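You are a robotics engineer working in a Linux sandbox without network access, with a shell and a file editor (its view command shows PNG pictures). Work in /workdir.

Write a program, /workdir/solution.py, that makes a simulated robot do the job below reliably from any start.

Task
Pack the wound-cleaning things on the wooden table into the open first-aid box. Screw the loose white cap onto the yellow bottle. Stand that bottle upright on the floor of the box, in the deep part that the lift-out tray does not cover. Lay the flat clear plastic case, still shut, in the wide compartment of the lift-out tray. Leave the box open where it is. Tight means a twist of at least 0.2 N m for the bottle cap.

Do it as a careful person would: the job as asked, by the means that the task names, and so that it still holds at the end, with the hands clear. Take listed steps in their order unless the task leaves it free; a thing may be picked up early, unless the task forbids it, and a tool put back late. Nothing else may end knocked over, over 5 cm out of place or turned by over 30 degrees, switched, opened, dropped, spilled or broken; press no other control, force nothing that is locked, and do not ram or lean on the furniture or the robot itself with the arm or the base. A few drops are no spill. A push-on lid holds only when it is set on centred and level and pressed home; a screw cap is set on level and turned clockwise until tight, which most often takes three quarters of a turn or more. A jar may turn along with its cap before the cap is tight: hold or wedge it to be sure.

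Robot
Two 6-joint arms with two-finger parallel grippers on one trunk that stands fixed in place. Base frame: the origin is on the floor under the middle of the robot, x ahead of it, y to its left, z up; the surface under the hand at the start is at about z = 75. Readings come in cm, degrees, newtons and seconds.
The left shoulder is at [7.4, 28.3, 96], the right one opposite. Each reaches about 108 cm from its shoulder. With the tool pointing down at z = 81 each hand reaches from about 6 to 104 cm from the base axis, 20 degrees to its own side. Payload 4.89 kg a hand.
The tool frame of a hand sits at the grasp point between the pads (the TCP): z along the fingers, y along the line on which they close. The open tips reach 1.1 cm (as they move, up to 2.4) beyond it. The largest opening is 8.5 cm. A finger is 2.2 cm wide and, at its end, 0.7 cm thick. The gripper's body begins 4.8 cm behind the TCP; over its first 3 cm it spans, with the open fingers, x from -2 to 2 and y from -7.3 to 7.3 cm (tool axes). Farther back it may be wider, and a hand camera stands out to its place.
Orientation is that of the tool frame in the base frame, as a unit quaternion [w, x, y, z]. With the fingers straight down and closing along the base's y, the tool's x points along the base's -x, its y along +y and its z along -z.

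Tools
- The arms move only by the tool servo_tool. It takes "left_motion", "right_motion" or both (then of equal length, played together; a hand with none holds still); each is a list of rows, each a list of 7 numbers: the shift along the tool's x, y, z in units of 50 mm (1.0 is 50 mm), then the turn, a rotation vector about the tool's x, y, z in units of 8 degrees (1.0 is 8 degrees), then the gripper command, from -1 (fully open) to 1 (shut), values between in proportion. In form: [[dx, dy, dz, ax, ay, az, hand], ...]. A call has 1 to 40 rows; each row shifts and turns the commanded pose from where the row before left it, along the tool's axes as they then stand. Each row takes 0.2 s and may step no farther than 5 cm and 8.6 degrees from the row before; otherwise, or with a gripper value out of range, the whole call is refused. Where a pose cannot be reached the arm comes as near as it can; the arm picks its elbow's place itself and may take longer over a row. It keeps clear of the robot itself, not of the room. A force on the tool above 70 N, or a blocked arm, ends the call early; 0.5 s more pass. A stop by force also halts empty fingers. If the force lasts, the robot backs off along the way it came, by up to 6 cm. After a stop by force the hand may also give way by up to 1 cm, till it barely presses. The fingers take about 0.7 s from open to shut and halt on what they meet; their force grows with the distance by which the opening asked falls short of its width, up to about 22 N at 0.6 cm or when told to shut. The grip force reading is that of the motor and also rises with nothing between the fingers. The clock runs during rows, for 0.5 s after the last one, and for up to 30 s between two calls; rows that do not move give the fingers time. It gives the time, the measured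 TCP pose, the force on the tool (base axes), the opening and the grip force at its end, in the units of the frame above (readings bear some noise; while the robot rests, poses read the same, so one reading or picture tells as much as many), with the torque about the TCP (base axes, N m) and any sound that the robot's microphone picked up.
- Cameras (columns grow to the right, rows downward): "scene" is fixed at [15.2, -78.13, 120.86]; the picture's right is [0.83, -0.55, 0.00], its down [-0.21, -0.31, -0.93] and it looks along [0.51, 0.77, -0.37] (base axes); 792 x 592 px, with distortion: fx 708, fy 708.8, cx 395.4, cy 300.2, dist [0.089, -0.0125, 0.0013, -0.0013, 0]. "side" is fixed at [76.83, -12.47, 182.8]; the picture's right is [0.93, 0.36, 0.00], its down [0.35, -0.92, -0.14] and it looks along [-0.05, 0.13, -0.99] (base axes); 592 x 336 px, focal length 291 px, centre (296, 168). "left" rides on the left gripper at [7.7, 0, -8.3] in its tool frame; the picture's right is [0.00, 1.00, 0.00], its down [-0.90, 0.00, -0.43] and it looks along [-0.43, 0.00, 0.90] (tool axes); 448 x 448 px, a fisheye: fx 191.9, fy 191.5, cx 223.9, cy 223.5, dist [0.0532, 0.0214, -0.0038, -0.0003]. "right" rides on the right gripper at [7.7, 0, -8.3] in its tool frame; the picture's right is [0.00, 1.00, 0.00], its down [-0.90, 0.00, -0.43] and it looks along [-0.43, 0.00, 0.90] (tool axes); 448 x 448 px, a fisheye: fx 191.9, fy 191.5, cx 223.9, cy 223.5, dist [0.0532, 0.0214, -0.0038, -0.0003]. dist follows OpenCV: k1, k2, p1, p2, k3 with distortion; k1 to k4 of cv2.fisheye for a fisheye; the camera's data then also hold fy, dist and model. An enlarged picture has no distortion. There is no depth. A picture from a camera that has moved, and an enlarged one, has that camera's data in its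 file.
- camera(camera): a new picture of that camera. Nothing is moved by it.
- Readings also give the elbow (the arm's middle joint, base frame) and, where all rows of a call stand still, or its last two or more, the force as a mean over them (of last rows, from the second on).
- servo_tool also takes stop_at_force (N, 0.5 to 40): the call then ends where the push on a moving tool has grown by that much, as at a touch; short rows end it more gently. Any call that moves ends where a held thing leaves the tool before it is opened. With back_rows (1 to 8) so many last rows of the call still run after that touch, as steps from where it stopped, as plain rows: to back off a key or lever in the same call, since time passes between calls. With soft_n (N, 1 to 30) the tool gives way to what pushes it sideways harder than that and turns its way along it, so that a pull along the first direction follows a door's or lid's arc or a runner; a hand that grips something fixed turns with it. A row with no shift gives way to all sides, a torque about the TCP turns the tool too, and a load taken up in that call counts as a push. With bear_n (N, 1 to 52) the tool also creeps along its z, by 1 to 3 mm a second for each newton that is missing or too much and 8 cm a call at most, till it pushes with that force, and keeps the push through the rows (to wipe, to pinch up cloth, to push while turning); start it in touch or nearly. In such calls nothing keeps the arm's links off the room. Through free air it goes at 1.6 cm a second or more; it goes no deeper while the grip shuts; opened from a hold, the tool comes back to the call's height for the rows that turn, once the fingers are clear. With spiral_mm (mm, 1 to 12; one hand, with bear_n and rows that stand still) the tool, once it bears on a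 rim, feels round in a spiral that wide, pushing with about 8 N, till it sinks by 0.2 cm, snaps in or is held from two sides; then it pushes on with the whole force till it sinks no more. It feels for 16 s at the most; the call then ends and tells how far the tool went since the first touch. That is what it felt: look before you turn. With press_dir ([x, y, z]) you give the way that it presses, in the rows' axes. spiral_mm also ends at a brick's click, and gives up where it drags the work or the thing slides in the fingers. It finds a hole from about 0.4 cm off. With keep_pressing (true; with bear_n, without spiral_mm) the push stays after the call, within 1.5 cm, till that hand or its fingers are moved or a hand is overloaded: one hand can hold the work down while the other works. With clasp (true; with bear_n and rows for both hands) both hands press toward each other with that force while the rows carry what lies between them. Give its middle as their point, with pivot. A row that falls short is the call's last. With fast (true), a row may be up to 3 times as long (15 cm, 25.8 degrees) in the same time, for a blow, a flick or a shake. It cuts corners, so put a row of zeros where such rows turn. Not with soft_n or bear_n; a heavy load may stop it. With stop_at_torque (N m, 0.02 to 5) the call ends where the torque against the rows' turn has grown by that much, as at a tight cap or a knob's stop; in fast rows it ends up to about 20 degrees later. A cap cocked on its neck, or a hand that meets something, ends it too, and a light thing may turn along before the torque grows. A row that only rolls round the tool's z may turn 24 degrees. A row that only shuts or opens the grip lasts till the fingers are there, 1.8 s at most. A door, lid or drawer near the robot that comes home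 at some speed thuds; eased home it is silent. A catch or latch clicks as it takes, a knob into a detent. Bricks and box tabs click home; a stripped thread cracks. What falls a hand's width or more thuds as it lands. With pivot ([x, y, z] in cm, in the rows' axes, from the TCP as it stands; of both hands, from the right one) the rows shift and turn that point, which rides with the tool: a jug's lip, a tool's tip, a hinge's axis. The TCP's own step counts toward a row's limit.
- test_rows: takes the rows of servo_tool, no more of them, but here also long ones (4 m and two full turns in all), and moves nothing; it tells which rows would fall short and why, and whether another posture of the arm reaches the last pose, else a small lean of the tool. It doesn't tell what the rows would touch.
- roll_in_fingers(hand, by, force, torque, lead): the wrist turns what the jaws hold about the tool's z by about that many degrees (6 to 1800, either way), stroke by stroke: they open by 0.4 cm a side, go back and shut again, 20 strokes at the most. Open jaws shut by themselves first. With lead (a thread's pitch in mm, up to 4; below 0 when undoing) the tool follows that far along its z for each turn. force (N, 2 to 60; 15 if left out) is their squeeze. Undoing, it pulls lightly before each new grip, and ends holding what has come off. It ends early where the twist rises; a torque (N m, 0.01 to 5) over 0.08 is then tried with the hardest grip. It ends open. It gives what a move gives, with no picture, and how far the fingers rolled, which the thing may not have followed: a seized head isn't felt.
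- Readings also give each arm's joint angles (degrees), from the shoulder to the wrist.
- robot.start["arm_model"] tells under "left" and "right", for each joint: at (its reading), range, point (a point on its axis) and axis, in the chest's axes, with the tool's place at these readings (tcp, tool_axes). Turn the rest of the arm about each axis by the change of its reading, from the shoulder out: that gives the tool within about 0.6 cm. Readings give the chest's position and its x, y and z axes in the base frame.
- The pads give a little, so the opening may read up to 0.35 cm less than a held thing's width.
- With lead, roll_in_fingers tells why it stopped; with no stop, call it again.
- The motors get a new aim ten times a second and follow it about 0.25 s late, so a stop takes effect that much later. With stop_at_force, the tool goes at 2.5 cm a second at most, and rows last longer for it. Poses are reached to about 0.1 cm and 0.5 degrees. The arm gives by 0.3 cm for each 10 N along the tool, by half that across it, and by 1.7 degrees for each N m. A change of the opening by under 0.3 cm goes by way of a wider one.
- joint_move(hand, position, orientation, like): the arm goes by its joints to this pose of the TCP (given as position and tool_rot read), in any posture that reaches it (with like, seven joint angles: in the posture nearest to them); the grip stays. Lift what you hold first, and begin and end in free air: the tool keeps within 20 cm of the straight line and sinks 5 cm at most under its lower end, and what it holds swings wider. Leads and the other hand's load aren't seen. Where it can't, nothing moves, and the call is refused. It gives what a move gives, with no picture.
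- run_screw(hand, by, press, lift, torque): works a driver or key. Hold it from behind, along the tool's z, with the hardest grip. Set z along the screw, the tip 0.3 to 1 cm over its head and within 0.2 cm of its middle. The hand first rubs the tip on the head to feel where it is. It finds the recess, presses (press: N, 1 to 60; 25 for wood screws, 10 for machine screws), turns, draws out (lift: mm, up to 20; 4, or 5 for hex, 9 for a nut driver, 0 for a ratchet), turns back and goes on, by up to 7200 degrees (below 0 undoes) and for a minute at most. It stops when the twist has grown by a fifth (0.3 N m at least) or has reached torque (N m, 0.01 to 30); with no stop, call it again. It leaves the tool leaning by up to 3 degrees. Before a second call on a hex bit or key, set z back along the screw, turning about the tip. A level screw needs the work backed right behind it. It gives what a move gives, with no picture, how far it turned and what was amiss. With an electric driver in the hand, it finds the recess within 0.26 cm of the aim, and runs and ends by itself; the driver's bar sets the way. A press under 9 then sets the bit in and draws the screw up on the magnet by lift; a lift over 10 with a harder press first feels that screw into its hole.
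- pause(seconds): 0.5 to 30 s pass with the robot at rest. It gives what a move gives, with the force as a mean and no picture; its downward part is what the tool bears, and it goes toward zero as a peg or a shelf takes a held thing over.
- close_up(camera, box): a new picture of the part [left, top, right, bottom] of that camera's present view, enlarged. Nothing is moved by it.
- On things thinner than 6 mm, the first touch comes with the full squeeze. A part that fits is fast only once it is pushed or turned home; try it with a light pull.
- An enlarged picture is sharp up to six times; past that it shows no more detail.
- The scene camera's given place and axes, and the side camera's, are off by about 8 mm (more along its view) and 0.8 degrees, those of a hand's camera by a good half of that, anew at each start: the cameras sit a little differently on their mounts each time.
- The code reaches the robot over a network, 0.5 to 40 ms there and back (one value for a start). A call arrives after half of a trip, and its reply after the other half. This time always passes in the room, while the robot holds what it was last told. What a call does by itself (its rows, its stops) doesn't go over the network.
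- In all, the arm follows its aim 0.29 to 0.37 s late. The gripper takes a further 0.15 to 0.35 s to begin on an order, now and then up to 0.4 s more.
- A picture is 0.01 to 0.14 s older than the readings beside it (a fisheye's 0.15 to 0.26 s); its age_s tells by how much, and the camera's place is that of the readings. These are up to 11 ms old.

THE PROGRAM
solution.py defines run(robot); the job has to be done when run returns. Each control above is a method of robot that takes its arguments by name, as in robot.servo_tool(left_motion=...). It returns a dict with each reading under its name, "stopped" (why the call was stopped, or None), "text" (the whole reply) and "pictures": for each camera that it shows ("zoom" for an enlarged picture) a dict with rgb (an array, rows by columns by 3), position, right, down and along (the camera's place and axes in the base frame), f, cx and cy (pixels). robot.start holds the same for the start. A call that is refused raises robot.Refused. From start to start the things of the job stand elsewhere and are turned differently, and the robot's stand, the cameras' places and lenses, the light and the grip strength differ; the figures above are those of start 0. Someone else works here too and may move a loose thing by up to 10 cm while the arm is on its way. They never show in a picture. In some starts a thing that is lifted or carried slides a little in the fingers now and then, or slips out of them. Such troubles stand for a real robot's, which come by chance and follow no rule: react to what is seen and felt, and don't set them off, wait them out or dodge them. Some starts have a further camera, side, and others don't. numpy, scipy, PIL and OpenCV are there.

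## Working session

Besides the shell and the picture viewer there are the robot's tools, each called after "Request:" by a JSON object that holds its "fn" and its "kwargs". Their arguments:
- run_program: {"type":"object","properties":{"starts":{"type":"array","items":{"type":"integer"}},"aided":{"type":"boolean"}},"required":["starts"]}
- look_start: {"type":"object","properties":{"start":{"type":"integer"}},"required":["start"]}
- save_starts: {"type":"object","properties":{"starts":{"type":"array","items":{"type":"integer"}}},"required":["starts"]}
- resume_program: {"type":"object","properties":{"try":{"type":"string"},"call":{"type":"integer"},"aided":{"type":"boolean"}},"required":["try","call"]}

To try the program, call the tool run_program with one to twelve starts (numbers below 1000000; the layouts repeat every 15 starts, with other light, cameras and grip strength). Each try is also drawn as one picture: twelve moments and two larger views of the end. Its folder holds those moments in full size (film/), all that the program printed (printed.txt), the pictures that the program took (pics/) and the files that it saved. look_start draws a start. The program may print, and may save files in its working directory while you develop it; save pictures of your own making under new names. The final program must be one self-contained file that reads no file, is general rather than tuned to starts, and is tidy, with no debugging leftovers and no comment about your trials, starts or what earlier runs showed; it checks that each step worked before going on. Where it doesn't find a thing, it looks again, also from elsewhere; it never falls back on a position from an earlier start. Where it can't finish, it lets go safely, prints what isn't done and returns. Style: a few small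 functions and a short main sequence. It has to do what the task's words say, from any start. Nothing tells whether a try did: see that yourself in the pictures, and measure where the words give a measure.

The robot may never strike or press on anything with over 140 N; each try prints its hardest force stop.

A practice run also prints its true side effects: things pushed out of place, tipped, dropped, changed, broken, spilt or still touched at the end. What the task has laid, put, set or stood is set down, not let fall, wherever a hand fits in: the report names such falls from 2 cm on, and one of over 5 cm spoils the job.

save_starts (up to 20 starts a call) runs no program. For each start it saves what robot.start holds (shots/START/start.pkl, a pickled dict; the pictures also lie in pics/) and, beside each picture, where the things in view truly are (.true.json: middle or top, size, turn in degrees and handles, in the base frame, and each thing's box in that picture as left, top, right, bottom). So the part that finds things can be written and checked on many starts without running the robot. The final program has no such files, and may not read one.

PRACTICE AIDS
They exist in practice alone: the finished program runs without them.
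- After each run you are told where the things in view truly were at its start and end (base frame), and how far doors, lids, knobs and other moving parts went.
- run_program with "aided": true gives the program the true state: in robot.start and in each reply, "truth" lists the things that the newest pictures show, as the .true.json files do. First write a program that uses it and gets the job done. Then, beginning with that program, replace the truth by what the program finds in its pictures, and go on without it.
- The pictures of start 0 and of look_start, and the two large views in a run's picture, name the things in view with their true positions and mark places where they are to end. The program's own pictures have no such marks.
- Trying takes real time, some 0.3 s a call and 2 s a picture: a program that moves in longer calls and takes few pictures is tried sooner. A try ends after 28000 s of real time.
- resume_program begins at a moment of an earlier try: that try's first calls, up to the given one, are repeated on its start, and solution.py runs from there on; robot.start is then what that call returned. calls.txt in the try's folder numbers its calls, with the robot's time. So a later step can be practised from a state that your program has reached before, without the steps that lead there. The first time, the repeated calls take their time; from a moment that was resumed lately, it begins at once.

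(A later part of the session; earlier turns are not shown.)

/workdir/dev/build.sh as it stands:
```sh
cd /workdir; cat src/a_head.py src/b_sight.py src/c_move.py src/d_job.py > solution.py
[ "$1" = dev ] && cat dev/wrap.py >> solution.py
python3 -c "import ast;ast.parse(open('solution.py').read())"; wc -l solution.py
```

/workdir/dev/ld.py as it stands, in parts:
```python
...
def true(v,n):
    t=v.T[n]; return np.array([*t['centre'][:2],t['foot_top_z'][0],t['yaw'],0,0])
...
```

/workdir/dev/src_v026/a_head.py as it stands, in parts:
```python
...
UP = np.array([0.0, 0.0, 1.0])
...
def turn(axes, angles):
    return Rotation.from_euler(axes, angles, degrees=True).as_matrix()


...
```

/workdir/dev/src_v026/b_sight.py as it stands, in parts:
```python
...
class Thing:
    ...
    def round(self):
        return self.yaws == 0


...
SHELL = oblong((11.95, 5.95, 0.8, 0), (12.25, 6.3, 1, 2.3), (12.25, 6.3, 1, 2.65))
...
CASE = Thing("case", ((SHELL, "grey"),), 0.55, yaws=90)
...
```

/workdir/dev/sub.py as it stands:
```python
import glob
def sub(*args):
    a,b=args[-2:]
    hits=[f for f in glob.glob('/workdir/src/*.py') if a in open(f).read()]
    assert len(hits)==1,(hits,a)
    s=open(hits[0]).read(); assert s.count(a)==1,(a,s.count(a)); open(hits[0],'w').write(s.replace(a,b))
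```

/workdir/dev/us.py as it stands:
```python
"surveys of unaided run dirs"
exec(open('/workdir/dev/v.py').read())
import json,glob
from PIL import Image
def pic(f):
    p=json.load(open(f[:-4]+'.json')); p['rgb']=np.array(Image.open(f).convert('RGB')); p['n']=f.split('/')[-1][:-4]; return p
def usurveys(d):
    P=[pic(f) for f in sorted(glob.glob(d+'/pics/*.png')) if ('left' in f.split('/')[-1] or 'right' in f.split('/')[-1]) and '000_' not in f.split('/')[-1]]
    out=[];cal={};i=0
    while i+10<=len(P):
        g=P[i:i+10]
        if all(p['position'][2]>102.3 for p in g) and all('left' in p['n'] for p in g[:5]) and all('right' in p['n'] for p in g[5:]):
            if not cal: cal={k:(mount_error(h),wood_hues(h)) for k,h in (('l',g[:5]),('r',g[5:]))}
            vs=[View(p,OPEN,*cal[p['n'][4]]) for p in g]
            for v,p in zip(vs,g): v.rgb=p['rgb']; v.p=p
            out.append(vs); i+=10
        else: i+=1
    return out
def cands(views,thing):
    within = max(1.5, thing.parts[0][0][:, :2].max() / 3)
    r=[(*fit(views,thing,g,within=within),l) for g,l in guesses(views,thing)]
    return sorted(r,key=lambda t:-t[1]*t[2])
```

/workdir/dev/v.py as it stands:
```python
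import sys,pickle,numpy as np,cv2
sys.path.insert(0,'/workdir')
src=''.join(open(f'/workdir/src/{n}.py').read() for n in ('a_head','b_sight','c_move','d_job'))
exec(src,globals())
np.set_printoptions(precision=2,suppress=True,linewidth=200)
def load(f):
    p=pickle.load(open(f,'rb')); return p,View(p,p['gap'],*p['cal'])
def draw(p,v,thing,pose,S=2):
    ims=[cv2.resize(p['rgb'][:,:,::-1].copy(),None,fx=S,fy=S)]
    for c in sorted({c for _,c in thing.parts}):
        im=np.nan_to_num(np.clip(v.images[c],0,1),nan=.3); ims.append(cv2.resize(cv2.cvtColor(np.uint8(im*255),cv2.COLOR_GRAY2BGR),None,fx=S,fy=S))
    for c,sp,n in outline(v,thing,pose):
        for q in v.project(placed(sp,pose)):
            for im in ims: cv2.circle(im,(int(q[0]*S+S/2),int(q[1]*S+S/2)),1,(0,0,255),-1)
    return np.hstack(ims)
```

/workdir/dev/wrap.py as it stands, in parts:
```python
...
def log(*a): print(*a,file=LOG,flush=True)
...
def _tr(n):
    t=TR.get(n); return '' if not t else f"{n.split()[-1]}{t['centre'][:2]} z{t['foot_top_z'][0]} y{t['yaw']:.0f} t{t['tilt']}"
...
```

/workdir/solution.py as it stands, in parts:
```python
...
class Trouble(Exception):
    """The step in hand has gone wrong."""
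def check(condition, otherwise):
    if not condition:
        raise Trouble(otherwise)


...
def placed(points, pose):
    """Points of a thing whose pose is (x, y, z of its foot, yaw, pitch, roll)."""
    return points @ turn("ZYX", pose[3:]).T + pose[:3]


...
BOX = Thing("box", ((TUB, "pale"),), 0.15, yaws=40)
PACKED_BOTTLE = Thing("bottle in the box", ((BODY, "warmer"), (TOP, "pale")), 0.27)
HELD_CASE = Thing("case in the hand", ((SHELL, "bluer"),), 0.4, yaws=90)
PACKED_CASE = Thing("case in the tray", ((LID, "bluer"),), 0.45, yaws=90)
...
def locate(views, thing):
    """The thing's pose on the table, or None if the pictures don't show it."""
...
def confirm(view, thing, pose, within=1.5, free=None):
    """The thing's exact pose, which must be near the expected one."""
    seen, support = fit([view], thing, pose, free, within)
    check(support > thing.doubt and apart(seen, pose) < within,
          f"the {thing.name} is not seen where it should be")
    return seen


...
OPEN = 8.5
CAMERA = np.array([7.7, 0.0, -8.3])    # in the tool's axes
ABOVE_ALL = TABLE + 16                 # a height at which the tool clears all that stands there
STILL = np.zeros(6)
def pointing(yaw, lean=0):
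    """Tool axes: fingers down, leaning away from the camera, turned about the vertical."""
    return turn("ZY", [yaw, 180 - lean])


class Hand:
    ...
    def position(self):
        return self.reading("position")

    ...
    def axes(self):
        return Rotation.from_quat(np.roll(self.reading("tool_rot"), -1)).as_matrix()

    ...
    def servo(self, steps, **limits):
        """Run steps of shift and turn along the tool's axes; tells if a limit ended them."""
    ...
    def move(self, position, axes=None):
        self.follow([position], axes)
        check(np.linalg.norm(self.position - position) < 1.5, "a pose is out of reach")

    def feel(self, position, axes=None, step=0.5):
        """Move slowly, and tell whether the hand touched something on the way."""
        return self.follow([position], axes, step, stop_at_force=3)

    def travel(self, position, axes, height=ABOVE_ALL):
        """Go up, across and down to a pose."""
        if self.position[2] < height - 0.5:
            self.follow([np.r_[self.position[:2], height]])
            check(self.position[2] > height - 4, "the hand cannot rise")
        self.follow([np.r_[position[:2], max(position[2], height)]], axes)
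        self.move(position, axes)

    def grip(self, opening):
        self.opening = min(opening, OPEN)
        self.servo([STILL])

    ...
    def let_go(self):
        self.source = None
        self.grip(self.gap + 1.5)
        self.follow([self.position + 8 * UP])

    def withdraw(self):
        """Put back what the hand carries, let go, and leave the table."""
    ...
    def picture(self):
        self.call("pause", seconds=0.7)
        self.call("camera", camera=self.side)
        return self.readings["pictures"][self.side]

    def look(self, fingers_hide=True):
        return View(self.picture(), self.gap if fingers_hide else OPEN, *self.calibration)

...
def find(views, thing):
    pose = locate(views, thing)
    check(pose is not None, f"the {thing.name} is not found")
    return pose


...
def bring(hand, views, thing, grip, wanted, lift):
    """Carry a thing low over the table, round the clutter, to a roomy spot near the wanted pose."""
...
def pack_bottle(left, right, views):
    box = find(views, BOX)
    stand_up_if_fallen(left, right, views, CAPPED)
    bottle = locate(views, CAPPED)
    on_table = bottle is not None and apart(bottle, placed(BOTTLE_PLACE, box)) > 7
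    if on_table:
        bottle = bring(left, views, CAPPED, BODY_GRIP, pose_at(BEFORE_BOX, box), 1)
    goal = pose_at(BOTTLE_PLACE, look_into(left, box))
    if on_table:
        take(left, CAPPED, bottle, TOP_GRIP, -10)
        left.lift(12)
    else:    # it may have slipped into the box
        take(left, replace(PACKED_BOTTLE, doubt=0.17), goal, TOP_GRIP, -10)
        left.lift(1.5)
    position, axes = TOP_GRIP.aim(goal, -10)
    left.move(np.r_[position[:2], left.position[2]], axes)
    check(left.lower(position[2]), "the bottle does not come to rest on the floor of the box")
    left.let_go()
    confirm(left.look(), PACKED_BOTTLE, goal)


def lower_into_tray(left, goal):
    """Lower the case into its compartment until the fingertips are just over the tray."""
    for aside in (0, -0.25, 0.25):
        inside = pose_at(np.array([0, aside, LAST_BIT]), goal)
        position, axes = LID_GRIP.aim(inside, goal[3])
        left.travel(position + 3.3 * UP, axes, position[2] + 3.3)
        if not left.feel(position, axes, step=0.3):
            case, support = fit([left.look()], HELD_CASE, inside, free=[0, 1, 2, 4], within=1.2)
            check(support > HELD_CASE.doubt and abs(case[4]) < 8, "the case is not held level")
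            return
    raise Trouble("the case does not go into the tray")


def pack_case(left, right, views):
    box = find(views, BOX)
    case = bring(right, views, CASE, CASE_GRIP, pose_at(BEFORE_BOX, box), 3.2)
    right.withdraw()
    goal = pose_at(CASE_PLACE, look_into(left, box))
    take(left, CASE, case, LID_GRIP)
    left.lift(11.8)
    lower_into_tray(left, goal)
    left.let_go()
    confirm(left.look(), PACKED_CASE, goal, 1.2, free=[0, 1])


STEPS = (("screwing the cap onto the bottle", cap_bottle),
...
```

View /tmp/a.png

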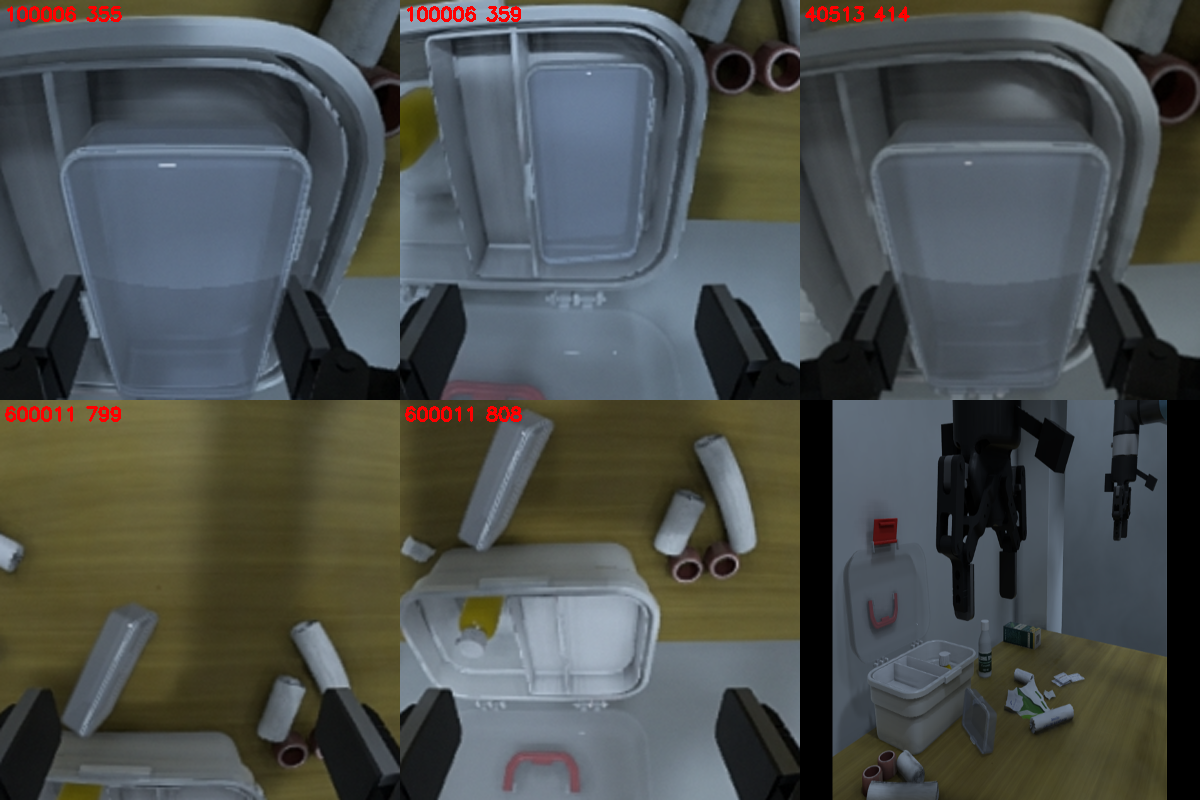

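```bash
cd /workdir; python3 - <<'EOF'
import json,glob
seen=set()
for f in sorted(glob.glob('shots/0/pics/*.true.json')):
    T=json.load(open(f)); T=T if isinstance(T,list) else T.get('things',T)
    for t in T:
        if any(k in t['name'] for k in('tray','case')) and t['name'] not in seen:
            seen.add(t['name']); print({k:v for k,v in t.items() if k not in('box','camera')})
EOF
cat > dev/t72.py <<'EOF'
exec(open('/workdir/dev/us.py').read())
S=usurveys('runs/027_start600011')
for lean in (6,12):
    P=(SHELL-1.3*UP)@turn("X",90-lean).T; P=P-P[:,2].min()*UP
    E=Thing("edge",((P,"grey"),),0.5,yaws=180)
    for vs in S[4:9]:
        print(lean,vs[0].p['n'],' | '.join(f'{p[[0,1,3]].round(1)} s{s:.2f} l{l:.2f}' for p,s,l in cands(vs,E)[:3]),'| flat',[f'{p[:2].round(0)} {s:.2f}' for p,s,l in cands(vs,CASE)[:1]])
    vs=S[1]; print('flat case seen as edge',' | '.join(f'{p[[0,1,3]].round(1)} s{s:.2f} l{l:.2f}' for p,s,l in cands(vs,E)[:3]))
EOF
timeout 550 python3 dev/t72.py
```

```text
{'name': 'clear plastic case', 'centre': [64.7, -42.4, 76.1], 'size': [12.1, 6.2, 2.3], 'yaw': -71.0, 'tilt': 0, 'foot_top_z': [75.0, 77.3]}
{'name': 'wide tray well', 'top': [90.3, 21.4, 81.8], 'size': [7.0, 13.6], 'yaw': -89.0}
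6 365_left [ 74.7  12.6 151. ] s0.78 l0.55 | [ 75.   13.2 -29.2] s0.49 l0.55 | [100.7 -26.9  89.8] s0.48 l0.55 | flat ['[ 95. -13.] 0.43']
6 399_left [ 74.8  12.8 151.5] s0.67 l0.52 | [ 75.1  13.3 331.4] s0.60 l0.52 | [  61.8   -1.5 -119.6] s0.59 l0.50 | flat ['[75. 15.] 0.53']
6 432_left [ 84.9 -60.9  -1.6] s0.55 l0.53 | [101.1 -33.6 -90.6] s0.54 l0.53 | [  84.9  -61.4 -181.3] s0.54 l0.53 | flat ['[76. 14.] 0.44']
6 466_left [ 74.8  12.8 151.8] s0.48 l0.61 | [ 64.8 -24.9  57.4] s0.47 l0.58 | [  61.9   -2.  -119.5] s0.45 l0.52 | flat ['[ 66. -26.] 0.38']
6 499_left [ 74.8  12.7 151.3] s0.65 l0.56 | [ 75.1  13.3 331.3] s0.54 l0.56 | [  87.4   60.9 -181.2] s0.54 l0.51 | flat ['[74. 12.] 0.34']
flat case seen as edge [101.2 -33.5 -90.4] s0.47 l0.53 | [100.6 -33.6  89.6] s0.47 l0.53 | [61.4 -1.2 60.5] s0.48 l0.51
12 365_left [ 74.6  12.6 151.2] s0.71 l0.49 | [100.3 -26.9  89.6] s0.48 l0.54 | [101.1 -26.4 -90.8] s0.47 l0.54 | flat ['[ 95. -13.] 0.43']
12 399_left [ 74.7  12.6 151.1] s0.84 l0.52 | [ 75.2  13.5 -28.7] s0.59 l0.52 | [101.2 -33.5 -90.5] s0.50 l0.50 | flat ['[75. 15.] 0.53']
12 432_left [ 85.1 -60.6  -1.3] s0.55 l0.50 | [101.  -33.5 -90.8] s0.54 l0.50 | [100.2 -33.6  89.1] s0.51 l0.50 | flat ['[76. 14.] 0.44']
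12 466_left [ 74.7  12.6 151.6] s0.93 l0.57 | [  61.9   -2.  -119.7] s0.55 l0.48 | [101.2 -28.4 -89.8] s0.48 l0.48 | flat ['[ 66. -26.] 0.38']
12 499_left [ 74.7  12.6 150.4] s0.68 l0.54 | [ 75.2  13.5 -28.5] s0.52 l0.54 | [87.8 61.2 -2.1] s0.53 l0.51 | flat ['[74. 12.] 0.34']
flat case seen as edge [100.3 -33.5  89.6] s0.48 l0.50 | [101.1 -33.4 -90.3] s0.48 l0.50 | [ 35.3 -60.7   1.7] s0.47 l0.51
```

```bash
cd /workdir; cat > dev/t73.py <<'EOF'
import glob,re,numpy as np
np.set_printoptions(precision=2,suppress=True)
R=[]
for d in sorted(glob.glob('runs/0*_start*')):
    if int(d[5:8])<12: continue
    try: L=open(d+'/log.txt').read().split('\n')
    except OSError: continue
    k=[i for i,l in enumerate(L) if 'case in the tray' in l and 'FIT' in l]
    if not k: continue
    k=k[-1]; num=lambda s:np.array(re.findall(r'-?\d+\.?\d*',s),float)
    try:
        b=[l for l in L[:k] if ' box x1 ' in l][-1]; h=[l for l in L[:k] if 'case in the hand x1' in l][-1]
        bf=num(b.split('[')[1].split(']')[0]); bt=num(b.split('[')[2].split(']')[0]); ht=num(h.split('[')[2]); ft=num(L[k].split('[')[2]); hf=num(h.split('[')[1].split(']')[0]); ff=num(L[k].split('[')[1].split(']')[0])
    except Exception as e: continue
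    w=bt[1]+7.45
    R.append((bf[1]-bt[1],bf[3],ht[1]-w,ft[1]-w,ft[1]-ht[1],hf[1]-ht[1],ff[1]-ft[1],ht[2]-81.75,ft[2],abs(ft[3])>90))
R=np.array(R); print(len(R),'cols: boxErrY boxYaw heldY finalY shiftOnRelease heldFitErr finalFitErr dropHeight finalZ flipped')
print(R.mean(0)); print(R.std(0)); print(R.min(0)); print(R.max(0))
for f in (0,1): print(f,(R[:,-1]==f).sum(),R[R[:,-1]==f].mean(0)[2:5],R[R[:,-1]==f].std(0)[2:5])
print('corr box->held',np.corrcoef(R[:,0],R[:,2])[0,1])
EOF
python3 dev/t73.py
```

```text
29 cols: boxErrY boxYaw heldY finalY shiftOnRelease heldFitErr finalFitErr dropHeight finalZ flipped
[ 0.03  0.36 -0.14 -0.19 -0.06  0.02 -0.02  1.7  81.7   0.66]
[0.05 0.75 0.16 0.2  0.15 0.11 0.1  0.22 0.   0.48]
[-0.08 -1.81 -0.45 -0.65 -0.4  -0.18 -0.31  0.95 81.7   0.  ]
[ 0.13  1.28  0.15  0.15  0.3   0.23  0.24  2.05 81.7   1.  ]
0 10 [ 0.02 -0.09 -0.11] [0.1  0.17 0.16]
1 19 [-0.22 -0.25 -0.03] [0.12 0.19 0.13]
corr box->held 0.47097034124273895
```

```bash
cd /workdir; cat > /tmp/e.py <<'EOF'
exec(open('/workdir/dev/sub.py').read())
sub('''HELD_CASE = Thing(''','''CASE_ON_EDGE = Thing("case on its edge",    # its lid faces -y
                     (((SHELL - 1.3 * UP) @ turn("X", -78) + 3.2 * UP, "grey"),), 0.62, yaws=180)
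HELD_CASE = Thing(''')
sub('''CAMERA = np.array([7.7''','''TIPS = 2.4                             # how far the shut fingers reach beyond the TCP
CAMERA = np.array([7.7''')
sub('''def lower_into_tray(left, goal):
    """Lower the case into its compartment until the fingertips are just over the tray."""
''','''def lay_flat_if_on_edge(left, views):
    """Tip a case that stands on its long edge over, lid up, with the shut fingers."""
    if locate(views, CASE) is not None or (case := locate(views, CASE_ON_EDGE)) is None:
        return
    left.travel(case[:3] + 14 * UP, pointing(0))
    case = confirm(left.look(), CASE_ON_EDGE, case)
    left.grip(0)
    for spot in ((0, -4.5, 11), (0, -4.5, 4.5), (0, 1.5, 4.5)):
        check(not left.feel(placed(spot + TIPS * UP, case)), "the case cannot be tipped over")
    raise Trouble("the case had to be laid flat")


def lower_into_tray(left, goal):
    """Lower the case into its compartment until the fingertips touch the tray."""
''')
sub('''"the case is not held level")
            return
    raise Trouble("the case does not go into the tray")
''','''"the case is not held level")
            left.feel(position - 0.6 * UP, step=0.2)
            return
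    raise Trouble("the case does not go into the tray")


def bed_down(left, case, goal):
    """Feel that the case lies flat; if it has caught on a wall, draw it towards the middle."""
    flat = case[:3] + (SHELL[:, 2].max() + TIPS) * UP
    left.grip(0)
    left.move(flat + 2 * UP, pointing(goal[3]))
    left.feel(flat - 0.6 * UP, step=0.15)
    if left.position[2] > flat[2] + 0.25:
        inwards = np.sign((goal - case)[:3] @ left.axes[:, 1])
        left.servo([(0, 0.15 * inwards, 0, 0, 0, 0)] * 4 + [STILL] * 4, bear_n=4)
    check(left.position[2] < flat[2] + 0.25, "the case does not lie flat")
''')
sub('''    box = find(views, BOX)
    case = bring(''','''    box = find(views, BOX)
    lay_flat_if_on_edge(left, views)
    case = bring(''')
sub('''    confirm(left.look(), PACKED_CASE, goal, 1.2, free=[0, 1])
''','''    bed_down(left, confirm(left.look(), PACKED_CASE, goal, 1.2, free=[0, 1]), goal)
''')
EOF
python3 /tmp/e.py
sed -i "s/NM={/NM={'case on its edge':'clear plastic case',/" dev/wrap.py
sh dev/build.sh dev; cat >> solution.py <<'EOF'

def run(robot):
    readings = dict(robot.start)
    left = Hand(robot, "left", readings, home=(52, 42, 104), lookout=(62, 10, 104))
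    left.opening=float(left.gap)
    case=np.array([90.4,20.8,81.75,1,0,0]); goal=np.array([90.5,21.2,81.75,1,0,0])
    for _ in range(3):
        try: bed_down(left,case,goal)
        except Trouble as t: print(t)
        print('z',left.position[2]); left.let_go()
    left.withdraw()
EOF
tail -12 runs/027_start100006/calls.txt | tr '\n' ';'; python3 -c "
exec(open('dev/v.py').read()); P=CASE_ON_EDGE.parts[0][0]; print(P.min(0),P.max(0)); Q=(SHELL-1.3*UP)@turn('X',78).T; print(np.abs(Q+3.2*UP-P).max())"; grep -n -B1 -A1 camera runs/027_start600011/calls.txt | sed -n '1,0p'; awk '$3=="camera"{printf $1" "}' runs/027_start600011/calls.txt | cut -c1-330
```

```text
819 solution.py
308 555.0 s servo_tool;309 556.2 s servo_tool;310 559.6 s servo_tool;311 560.8 s pause;312 560.9 s camera;313 562.2 s servo_tool;314 563.8 s servo_tool;315 565.0 s pause;316 565.0 s camera;317 569.1 s servo_tool;318 570.4 s servo_tool;319 571.8 s servo_tool;[-6.12 -1.97  0.02] [6.12 1.89 6.56]
0.0
5-5 9.5 s pause
```

Request:
{"fn": "resume_program", "kwargs": {"try": "027_start100006", "call": 316, "aided": true}}

```text
start 100006: the program ran to its end; ended at 593 s after 15 calls; force stops 1, the hardest at 79 N; side effects: aid box was pushed out of place; aid box lid was changed; aid box latch was changed; picture: runs/028_start100006/film.png
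truly, at the start (base frame, cm): antiseptic bottle middle [55.7, 20.2, 79.7], turned -43.0 degrees; first-aid box well top [90.6, 8.3, 75.3], turned -89.0 degrees; clear plastic case middle [88.5, -27.7, 76.1], turned -87.0 degrees; wide tray well top [90.3, 21.4, 81.8], turned -89.0 degrees; paper scrap middle [67.8, -13.3, 75.4]; iodine swab sachet middle [67.0, -23.1, 75.8]; long wrapped bandage middle [61.6, -1.6, 76.2]; alcohol swab sachet middle [67.5, -22.5, 75.2]; torn foil wrapper middle [71.2, -6.9, 75.3]; bottle cap middle [62.0, 22.9, 75.9], turned -90.0 degrees; alcohol swab sachet middle [64.6, -27.3, 75.2]; short wrapped bandage middle [77.1, -15.5, 76.3]; torn paper sleeve middle [74.1, -3.6, 75.4]; bottle cap middle [90.4, -12.9, 85.7], turned -140.0 degrees; long gauze roll middle [76.9, 34.0, 76.3]; alcohol bottle middle [90.4, -12.9, 80.6], turned -140.0 degrees
truly, at the end (base frame, cm): antiseptic bottle middle [89.6, -1.8, 79.7], turned -42.0 degrees; clear plastic case middle [69.8, 9.7, 76.1], turned 0.0 degrees; wide tray well top [96.2, 28.6, 81.7], turned -90.0 degrees; alcohol swab sachet middle [64.6, -27.3, 75.2]; iodine swab sachet middle [67.0, -23.1, 75.8]; alcohol swab sachet middle [67.5, -22.5, 75.2]; long gauze roll middle [76.8, 34.1, 76.3]; red latch middle [84.7, 25.4, 87.0], turned to 94.7 degrees (shut 0.0, open 70.0); paper scrap middle [67.8, -13.3, 75.4]; short gauze roll middle [80.2, 29.2, 76.4]; short wrapped bandage middle [77.1, -15.5, 76.3]; plaster tape roll middle [84.5, 35.5, 76.2], turned 133.0 degrees; plaster tape roll middle [84.9, 32.0, 76.2], turned 148.0 degrees
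truly, parts that move: clear case lid turns from 0 (shut) to 95 (open) degrees: -0 at the start, -0 to -0 on the way, -0 at the end; red latch turns from 0 (shut) to 70 (open) degrees: 70.1 at the start, 70.1 to 100 on the way, 94.7 at the end; first-aid box lid turns from 0 (shut) to 90 (open) degrees: 96.8 at the start, -0 to 97.6 on the way, -0 at the end; red carry handle turns from 0 (shut) to 90 (open) degrees: 0.4 at the start, -0 to 0.5 on the way, -0 at the end
a pose is out of reach
z 91.53
a pose is out of reach
z 91.53
a pose is out of reach
z 91.52
```

```bash
cd /workdir; d=$(ls -d runs/028*); echo $d; cut -c1-210 $d/log.txt | sed 's/bottle\[.*case\[/case[/' ; ls runs/027_start600011/pics | grep png | tr '\n' ' ' | sed 's/.png//g; s/_left/l/g; s/_right/r/g' | cut -c250-520
```

```text
runs/028_start100006
 567.0 l n1 [86.24  9.24 91.53] yaw-10 gap0.0 F [ 0.1 -0.4  0.3] T [0.02 0.01 0.02] j6 4   case[69.8, 9.7] z75.0 y0 t0
       TEXT ['heard: thud', 'stops so far: 1, the hardest at 79 N']
 569.1 l n7 [90.17 20.19 91.53] yaw1 gap0.0 F [-17.8 -15.   48.4] T [-0.37  0.28 -0.06] j6 6   case[69.8, 9.7] z75.0 y0 t0
       TEXT ['stops so far: 1, the hardest at 79 N']
TROUBLE a pose is out of reach
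 571.1 l n1 [90.33 20.3  91.62] yaw1 gap1.47 F [ 0.4 -0.4  2.5] T [ 0.02  0.02 -0.01] j6 6  
       TEXT ['stops so far: 1, the hardest at 79 N']
 572.8 l n5 [90.19 20.51 96.93] yaw1 gap1.47 F [0.7 0.2 0.9] T [ 0.02 -0.02  0.02] j6 6  
       TEXT ['stops so far: 1, the hardest at 79 N']
 574.0 l n1 [90.19 20.51 96.94] yaw1 gap0.02 F [ 0.4 -0.8  0.2] T [-0.01  0.01  0.02] j6 6   case[69.8, 9.7] z75.0 y0 t0
       TEXT ['stops so far: 1, the hardest at 79 N']
 575.6 l n5 [90.41 20.85 91.53] yaw1 gap0.02 F [-9.7  0.3 48.7] T [-0.02  0.26  0.01] j6 6   case[69.8, 9.7] z75.0 y0 t0
       TEXT ['stops so far: 1, the hardest at 79 N']
TROUBLE a pose is out of reach
 578.2 l n1 [90.51 20.87 91.65] yaw1 gap1.5 F [0.4 0.2 1.5] T [0.   0.03 0.02] j6 6  
       TEXT ['stops so far: 1, the hardest at 79 N']
 579.8 l n5 [90.59 21.09 96.8 ] yaw1 gap1.5 F [-0.4 -0.2  1.2] T [ 0.02 -0.02  0.01] j6 6  
       TEXT ['stops so far: 1, the hardest at 79 N']
 581.0 l n1 [90.59 21.09 96.8 ] yaw1 gap0.0 F [-0.3  1.1 -0.4] T [ 0.   -0.02  0.  ] j6 6   case[69.8, 9.7] z75.0 y0 t0
       TEXT ['stops so far: 1, the hardest at 79 N']
 582.7 l n5 [90.35 21.06 91.52] yaw1 gap0.0 F [-9.3  4.9 47.9] T [0.08 0.15 0.04] j6 6   case[69.8, 9.7] z75.0 y0 t0
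       TEXT ['stops so far: 1, the hardest at 79 N']
TROUBLE a pose is out of reach
 584.8 l n1 [90.44 21.09 91.63] yaw1 gap1.45 F [ 0.5 -1.2  2.1] T [-0.07 -0.01 -0.01] j6 6  
       TEXT ['stops so far: 1, the hardest at 79 N']
 586.4 l n5 [90.56 20.68 96.56] yaw1 gap1.45 F [ 0.3  0.9 -0.5] T [ 0.   -0.02  0.  ] j6 7  
       TEXT ['stops so far: 1, the hardest at 79 N']
 590.4 l n17 [ 52.27  42.34 104.07] yaw-0 gap1.45 F [ 0.  -0.2 -0.4] T [ 0.   -0.04  0.03] j6 -18  
       TEXT ['stops so far: 1, the hardest at 79 N']
 591.7 l n3 [ 51.92  41.99 104.13] yaw-0 gap1.45 F [-0.6  0.  -0.2] T [ 0.   -0.02 -0.01] j6 -17  
       TEXT ['stops so far: 1, the hardest at 79 N']
 593.3 l n1 [ 51.93  41.99 104.12] yaw-0 gap8.54 F [-0.2 -0.5 -0.1] T [ 0.    0.02 -0.02] j6 -17  
       TEXT ['stops so far: 1, the hardest at 79 N']
236l 240l 243l 255l 260l 264l 267l 277l 283l 286l 289l 293l 296l 300r 303r 306r 310r 313r 319r 322r 326r 342l 347l 350l 353l 365l 368l 371l 374l 378l 382r 385r 388r 391r 394r 399l 402l 405l 408l 411l 415r 418r 422r 425r 428r 432l 435l 438l 441l 445l 449r 452r 455r 458r 4
```

```bash
cd /workdir; sh dev/build.sh dev; cat >> solution.py <<'EOF'

def run(robot):
    readings = dict(robot.start)
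    left = Hand(robot, "left", readings, home=(52, 42, 104), lookout=(62, 10, 104))
    left.opening=float(left.gap); print(left.position,left.gap)
    if abs(left.position[1]-21)>1.5: return
    case=np.array([90.4,20.8,81.75,1,0,0]); goal=np.array([90.5,21.2,81.75,1,0,0])
    for _ in range(3):
        try: bed_down(left,case,goal)
        except Trouble as t: print(t)
        print('z',left.position[2]); left.let_go()
    left.withdraw()
EOF
grep -n '"position"' -A3 runs/027_start100006/pics/359_left.json | tr -d ' \n' | cut -c1-200; echo; awk '$4=="camera"{printf $1" "}' runs/027_start600011/calls.txt | cut -c250-420
```

```text
819 solution.py
1:{"position":[80.73,20.38,101.34],"right":[-0.0234,0.9997,-0.0011],"down":[0.7953,0.0193,0.6059],"along":[0.6057,0.0133,-0.7956],"f":191.9,"cx":223.9,"cy":223.5,"fy":191.5,"dist":[0.0532,0.0214,-0.00

 311 322 325 328 331 334 338 341 344 347 350 354 357 360 363 366 370 373 376 379 382 386 389 392 395 398 402 405 408 411 414 418 421 424 427 430 434 437 440 443 446 450 45
```

Request:
{"fn": "resume_program", "kwargs": {"try": "027_start100006", "call": 316}}

```text
start 100006: the program ran to its end; ended at 565 s after 0 calls; force stops 0; side effects: aid box was pushed out of place; aid box lid was changed; aid box latch was changed; aid box latch is still touched; picture: runs/029_start100006/film.png
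truly, at the start (base frame, cm): antiseptic bottle middle [55.7, 20.2, 79.7], turned -43.0 degrees; first-aid box well top [90.6, 8.3, 75.3], turned -89.0 degrees; clear plastic case middle [88.5, -27.7, 76.1], turned -87.0 degrees; wide tray well top [90.3, 21.4, 81.8], turned -89.0 degrees; paper scrap middle [67.8, -13.3, 75.4]; iodine swab sachet middle [67.0, -23.1, 75.8]; long wrapped bandage middle [61.6, -1.6, 76.2]; alcohol swab sachet middle [67.5, -22.5, 75.2]; torn foil wrapper middle [71.2, -6.9, 75.3]; bottle cap middle [62.0, 22.9, 75.9], turned -90.0 degrees; alcohol swab sachet middle [64.6, -27.3, 75.2]; short wrapped bandage middle [77.1, -15.5, 76.3]; torn paper sleeve middle [74.1, -3.6, 75.4]; bottle cap middle [90.4, -12.9, 85.7], turned -140.0 degrees; long gauze roll middle [76.9, 34.0, 76.3]; alcohol bottle middle [90.4, -12.9, 80.6], turned -140.0 degrees
truly, at the end (base frame, cm): antiseptic bottle middle [89.6, -1.8, 79.7], turned -42.0 degrees; clear plastic case middle [69.8, 9.7, 76.1], turned 0.0 degrees; wide tray well top [95.6, 25.5, 83.9], turned -91.0 degrees; red latch middle [89.0, 18.6, 96.5], turned to 100.0 degrees (shut 0.0, open 70.0); bottle cap middle [89.6, -1.9, 84.2], turned -93.0 degrees; first-aid box middle [94.9, 18.5, 82.5], turned -91.0 degrees; first-aid box lid middle [99.0, 18.4, 90.9], turned to 9.8 degrees (shut 0.0, open 90.0); lift-out tray middle [96.1, 23.5, 85.1], turned -91.0 degrees; red carry handle middle [102.3, 18.3, 90.6], turned to -0.0 degrees (shut 0.0, open 90.0); paper scrap middle [83.7, 0.4, 75.3]; clear case lid middle [69.8, 9.7, 77.8], turned to -0.0 degrees (shut 0.0, open 95.0); bottle cap middle [90.4, -12.9, 85.7], turned -140.0 degrees; torn paper sleeve middle [74.1, -3.6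, 75.4]; alcohol bottle middle [90.4, -12.9, 80.6], turned -140.0 degrees; short gauze roll middle [80.2, 29.2, 76.4]; plaster tape roll middle [85.4, 30.8, 76.2], turned 132.0 degrees
truly, parts that move: red latch turns from 0 (shut) to 70 (open) degrees: 100 at the start, 100 to 100 on the way, 100 at the end; first-aid box lid turns from 0 (shut) to 90 (open) degrees: 9.8 at the start, 9.8 to 9.8 on the way, 9.8 at the end; red carry handle turns from 0 (shut) to 90 (open) degrees: -0 at the start, -0 to -0 on the way, -0 at the end; clear case lid turns from 0 (shut) to 95 (open) degrees: -0 at the start, -0 to -0 on the way, -0 at the end
[86.24  9.21 91.51] 8.23
```

```bash
cd /workdir; cat > dev/catch.py <<'EOF'

# ======== dev only: release the case hard by the divider
_lit=lower_into_tray
def lower_into_tray(left,goal):
    _lit(left,goal)
    left.move(left.position+0.3*UP); left.feel(left.position+(0,-0.9,0),step=0.15)
_bd=bed_down
def bed_down(left,case,goal):
    log('BED',case,goal,_tr('clear plastic case')); 
    try: _bd(left,case,goal)
    finally: print('tcp z',left.position[2]); left.let_go(); left.picture(); log('BEDDED',_tr('clear plastic case')); left.opening=0
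STEPS=STEPS[2:]
EOF
sh dev/build.sh dev; cat dev/catch.py >> solution.py
```

```text
819 solution.py
```

Request:
{"fn": "run_program", "kwargs": {"starts": [65,74,76,68], "aided": true}}

```text
start 65: the program ran to its end; ended at 1048 s after 555 calls; force stops 0; side effects: none; picture: runs/030_start65/film.png
truly, at the start (base frame, cm): antiseptic bottle middle [68.5, 5.4, 79.7], turned -172.0 degrees; first-aid box well top [90.6, 8.3, 75.3], turned -89.0 degrees; clear plastic case middle [81.5, -28.3, 76.1], turned 29.0 degrees; wide tray well top [90.3, 21.4, 81.8], turned -89.0 degrees; bottle cap middle [62.0, 22.9, 75.9], turned -90.0 degrees; long wrapped bandage middle [61.6, -1.6, 76.2]; paper scrap middle [67.8, -13.3, 75.4]; iodine swab sachet middle [67.0, -23.1, 75.8]; alcohol swab sachet middle [67.5, -22.5, 75.2]; torn foil wrapper middle [71.2, -6.9, 75.3]; alcohol swab sachet middle [64.6, -27.3, 75.2]; short wrapped bandage middle [77.1, -15.5, 76.3]; torn paper sleeve middle [74.1, -3.6, 75.4]; long gauze roll middle [76.9, 34.0, 76.3]; short gauze roll middle [80.2, 29.2, 76.4]; bottle cap middle [90.4, -12.9, 85.7], turned -140.0 degrees
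truly, at the end (base frame, cm): antiseptic bottle middle [68.5, 5.4, 79.7], turned -172.0 degrees; first-aid box well top [90.6, 8.3, 75.3], turned -89.0 degrees; clear plastic case middle [90.3, 21.4, 82.9], turned 0.0 degrees; wide tray well top [90.3, 21.3, 81.7], turned -90.0 degrees; alcohol swab sachet middle [64.6, -27.3, 75.2]; iodine swab sachet middle [67.0, -23.1, 75.8]; bottle cap middle [62.0, 22.9, 75.9], turned -90.0 degrees; alcohol swab sachet middle [67.5, -22.5, 75.2]; long gauze roll middle [76.9, 34.0, 76.3]; paper scrap middle [67.8, -13.3, 75.4]; short gauze roll middle [80.2, 29.2, 76.4]; short wrapped bandage middle [77.1, -15.5, 76.3]; plaster tape roll middle [84.7, 35.0, 76.2], turned 132.0 degrees; plaster tape roll middle [85.4, 30.8, 76.2], turned 132.0 degrees
truly, parts that move: clear case lid turns from 0 (shut) to 95 (open) degrees: -0 at the start, -0 to -0 on the way, -0 at the end; red latch turns from 0 (shut) to 70 (open) degrees: 70.1 at the start, 70 to 70.1 on the way, 70 at the end; first-aid box lid turns from 0 (shut) to 90 (open) degrees: 96.8 at the start, 96.8 to 96.9 on the way, 96.9 at the end; carton flap turns from 0 (shut) to 88 (open) degrees: -0 at the start, -0 to -0 on the way, -0 at the end; red carry handle turns from 0 (shut) to 90 (open) degrees: 0.4 at the start, 0.4 to 0.6 on the way, 0.6 at the end
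tcp z 87.06
Beginning the step again: the case does not lie flat.
Beginning the step again: the case is not found.
Beginning the step again: the case is not found.
Beginning the step again: the case is not found.
Beginning the step again: the case is not found.
Beginning the step again: the case is not found.
Beginning the step again: the case is not found.
Beginning the step again: the case is not found.
Beginning the step again: the case is not found.
Beginning the step again: the case is not found.
Beginning the step again: the case is not found.
Beginning the step again: the case is not found.
Beginning the step again: the case on its edge is not seen where it should be.
Beginning the step again: the case is not found.
Beginning the step again: the case is not found.
Stopped (too many tries). Not done: laying the case in the tray.

start 74: the program ran to its end; ended at 1070 s after 577 calls; force stops 0; side effects: none; picture: runs/030_start74/film.png
truly, at the start (base frame, cm): antiseptic bottle middle [60.0, 28.7, 79.7], turned -178.0 degrees; first-aid box well top [95.6, 3.3, 75.3], turned -89.0 degrees; clear plastic case middle [79.5, -46.1, 76.1], turned 76.0 degrees; wide tray well top [95.3, 16.4, 81.8], turned -89.0 degrees; long wrapped bandage middle [66.6, -6.6, 76.2]; paper scrap middle [72.8, -18.3, 75.4]; iodine swab sachet middle [72.0, -28.1, 75.8]; alcohol swab sachet middle [72.5, -27.5, 75.2]; alcohol swab sachet middle [69.6, -32.3, 75.2]; torn foil wrapper middle [76.2, -11.9, 75.3]; torn paper sleeve middle [79.1, -8.6, 75.4]; short wrapped bandage middle [82.1, -20.5, 76.3]; bottle cap middle [67.0, 17.9, 75.9], turned -90.0 degrees; long gauze roll middle [81.8, 29.0, 76.3]
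truly, at the end (base frame, cm): antiseptic bottle middle [60.0, 28.7, 79.7], turned -178.0 degrees; first-aid box well top [95.6, 3.3, 75.3], turned -89.0 degrees; clear plastic case middle [95.6, 15.2, 82.9], turned 0.0 degrees; wide tray well top [95.2, 15.5, 81.7], turned -89.0 degrees; alcohol swab sachet middle [69.6, -32.3, 75.2]; iodine swab sachet middle [72.0, -28.1, 75.8]; alcohol swab sachet middle [72.5, -27.5, 75.2]; bottle cap middle [67.0, 17.9, 75.9], turned -90.0 degrees; paper scrap middle [72.8, -18.3, 75.4]; long gauze roll middle [81.8, 29.0, 76.3]; short wrapped bandage middle [82.1, -20.5, 76.3]; long wrapped bandage middle [66.6, -6.6, 76.2]
truly, parts that move: clear case lid turns from 0 (shut) to 95 (open) degrees: -0 at the start, -0 to -0 on the way, -0 at the end; carton flap turns from 0 (shut) to 88 (open) degrees: -0 at the start, -0 to -0 on the way, -0 at the end; red latch turns from 0 (shut) to 70 (open) degrees: 70.1 at the start, 70.1 to 70.1 on the way, 70.1 at the end; first-aid box lid turns from 0 (shut) to 90 (open) degrees: 96.8 at the start, 96.8 to 96.9 on the way, 96.9 at the end; red carry handle turns from 0 (shut) to 90 (open) degrees: 0.4 at the start, 0.4 to 0.5 on the way, 0.5 at the end
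Beginning the step again: the thing has slipped from the fingers.
Beginning the step again: the case is not seen where it should be.
tcp z 91.73
Beginning the step again: a pose is out of reach.
Beginning the step again: the case is not found.
Beginning the step again: the case is not found.
Beginning the step again: the case is not found.
Beginning the step again: the case is not found.
Beginning the step again: the case is not found.
Beginning the step again: the case is not found.
Beginning the step again: the case is not found.
Beginning the step again: the case is not found.
Beginning the step again: the case is not found.
Beginning the step again: the case is not found.
Beginning the step again: the case is not found.
Beginning the step again: the case is not found.
Stopped (too many tries). Not done: laying the case in the tray.

start 76: the program ran to its end; ended at 1058 s after 562 calls; force stops 0; side effects: none; picture: runs/030_start76/film.png
truly, at the start (base frame, cm): antiseptic bottle middle [55.7, 20.2, 79.7], turned -43.0 degrees; first-aid box well top [90.6, 8.3, 75.3], turned -89.0 degrees; clear plastic case middle [88.5, -27.7, 76.1], turned -87.0 degrees; wide tray well top [90.3, 21.4, 81.8], turned -89.0 degrees; long gauze roll middle [76.9, 34.0, 76.3]; bottle cap middle [62.0, 22.9, 75.9], turned -90.0 degrees; short gauze roll middle [80.2, 29.2, 76.4]; paper scrap middle [67.8, -13.3, 75.4]; iodine swab sachet middle [67.0, -23.1, 75.8]; long wrapped bandage middle [61.6, -1.6, 76.2]; alcohol swab sachet middle [67.5, -22.5, 75.2]; plaster tape roll middle [84.7, 35.0, 76.2], turned 132.0 degrees; alcohol swab sachet middle [64.6, -27.3, 75.2]; plaster tape roll middle [85.4, 30.8, 76.2], turned 132.0 degrees;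 torn foil wrapper middle [71.2, -6.9, 75.3]; short wrapped bandage middle [77.1, -15.5, 76.3]
truly, at the end (base frame, cm): antiseptic bottle middle [55.7, 20.2, 79.7], turned -43.0 degrees; first-aid box well top [90.6, 8.3, 75.3], turned -89.0 degrees; clear plastic case middle [90.1, 19.8, 82.9], turned 0.0 degrees; wide tray well top [90.4, 20.1, 81.7], turned -89.0 degrees; alcohol swab sachet middle [64.6, -27.3, 75.2]; iodine swab sachet middle [67.0, -23.1, 75.8]; bottle cap middle [62.0, 22.9, 75.9], turned -90.0 degrees; alcohol swab sachet middle [67.5, -22.5, 75.2]; long gauze roll middle [76.9, 34.0, 76.3]; paper scrap middle [67.8, -13.3, 75.4]; short gauze roll middle [80.2, 29.2, 76.4]; plaster tape roll middle [84.7, 35.0, 76.2], turned 132.0 degrees; short wrapped bandage middle [77.1, -15.5, 76.3]; plaster tape roll middle [85.4, 30.8, 76.2], turned 132.0 degrees
truly, parts that move: clear case lid turns from 0 (shut) to 95 (open) degrees: -0 at the start, -0 to -0 on the way, -0 at the end; red latch turns from 0 (shut) to 70 (open) degrees: 70.1 at the start, 70.1 to 70.1 on the way, 70.1 at the end; first-aid box lid turns from 0 (shut) to 90 (open) degrees: 96.8 at the start, 96.8 to 96.9 on the way, 96.9 at the end; carton flap turns from 0 (shut) to 88 (open) degrees: -0 at the start, -0 to -0 on the way, -0 at the end; red carry handle turns from 0 (shut) to 90 (open) degrees: 0.4 at the start, 0.4 to 0.5 on the way, 0.5 at the end
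Beginning the step again: the thing has slipped from the fingers.
Beginning the step again: the case in the tray is not seen where it should be.
Beginning the step again: the case is not found.
Beginning the step again: the case is not found.
Beginning the step again: a pose is out of reach.
Beginning the step again: the case is not found.
Beginning the step again: the case is not found.
Beginning the step again: the case is not found.
Beginning the step again: the case is not found.
Beginning the step again: the case is not found.
Beginning the step again: the case is not found.
Beginning the step again: the case is not found.
Beginning the step again: the case is not found.
Beginning the step again: the case is not found.
Beginning the step again: the case is not found.
Stopped (too many tries). Not done: laying the case in the tray.

start 68: the program ran to its end; ended at 1077 s after 571 calls; force stops 0; side effects: none; picture: runs/030_start68/film.png
truly, at the start (base frame, cm): antiseptic bottle middle [54.5, 19.3, 79.7], turned 174.0 degrees; first-aid box well top [90.6, 8.3, 75.3], turned -89.0 degrees; clear plastic case middle [64.2, -35.2, 76.1], turned 139.0 degrees; wide tray well top [90.3, 21.4, 81.8], turned -89.0 degrees; paper scrap middle [67.8, -13.3, 75.4]; iodine swab sachet middle [67.0, -23.1, 75.8]; alcohol swab sachet middle [67.5, -22.5, 75.2]; long wrapped bandage middle [61.6, -1.6, 76.2]; alcohol swab sachet middle [64.6, -27.3, 75.2]; torn foil wrapper middle [71.2, -6.9, 75.3]; short wrapped bandage middle [77.1, -15.5, 76.3]; clear case lid middle [64.2, -35.2, 77.8], turned to -0.0 degrees (shut 0.0, open 95.0); torn paper sleeve middle [74.1, -3.6, 75.4]; bottle cap middle [90.4, -12.9, 85.7], turned -140.0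 degrees; bottle cap middle [62.0, 22.9, 75.9], turned -90.0 degrees; long gauze roll middle [76.9, 34.0, 76.3]
truly, at the end (base frame, cm): antiseptic bottle middle [54.5, 19.3, 79.7], turned 174.0 degrees; first-aid box well top [90.5, 8.3, 75.3], turned -89.0 degrees; clear plastic case middle [90.5, 21.5, 82.9], turned 179.0 degrees; wide tray well top [90.5, 21.1, 81.7], turned -91.0 degrees; alcohol swab sachet middle [64.6, -27.3, 75.2]; iodine swab sachet middle [67.0, -23.1, 75.8]; bottle cap middle [62.0, 22.9, 75.9], turned -90.0 degrees; alcohol swab sachet middle [67.5, -22.5, 75.2]; long gauze roll middle [76.9, 34.0, 76.3]; paper scrap middle [67.8, -13.3, 75.4]; short gauze roll middle [80.2, 29.2, 76.4]; short wrapped bandage middle [77.1, -15.5, 76.3]; plaster tape roll middle [84.7, 35.0, 76.2], turned 132.0 degrees; plaster tape roll middle [85.4, 30.8, 76.2], turned 132.0 degrees
truly, parts that move: clear case lid turns from 0 (shut) to 95 (open) degrees: -0 at the start, -0 to -0 on the way, -0 at the end; red latch turns from 0 (shut) to 70 (open) degrees: 70.1 at the start, 70 to 70.1 on the way, 70 at the end; first-aid box lid turns from 0 (shut) to 90 (open) degrees: 96.8 at the start, 96.8 to 97.1 on the way, 97.1 at the end; red carry handle turns from 0 (shut) to 90 (open) degrees: 0.4 at the start, 0.4 to 0.6 on the way, 0.6 at the end
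tcp z 87.05
Beginning the step again: the case does not lie flat.
Beginning the step again: the case is not found.
Beginning the step again: the case is not found.
Beginning the step again: the case is not found.
Beginning the step again: the case on its edge is not seen where it should be.
Beginning the step again: the case is not found.
Beginning the step again: the case is not found.
Beginning the step again: the case is not found.
Beginning the step again: the case is not found.
Beginning the step again: the case on its edge is not seen where it should be.
Beginning the step again: the case is not found.
Beginning the step again: the case is not found.
Beginning the step again: the case is not found.
Beginning the step again: the case is not found.
Beginning the step again: the case on its edge is not seen where it should be.
Stopped (too many tries). Not done: laying the case in the tray.
```

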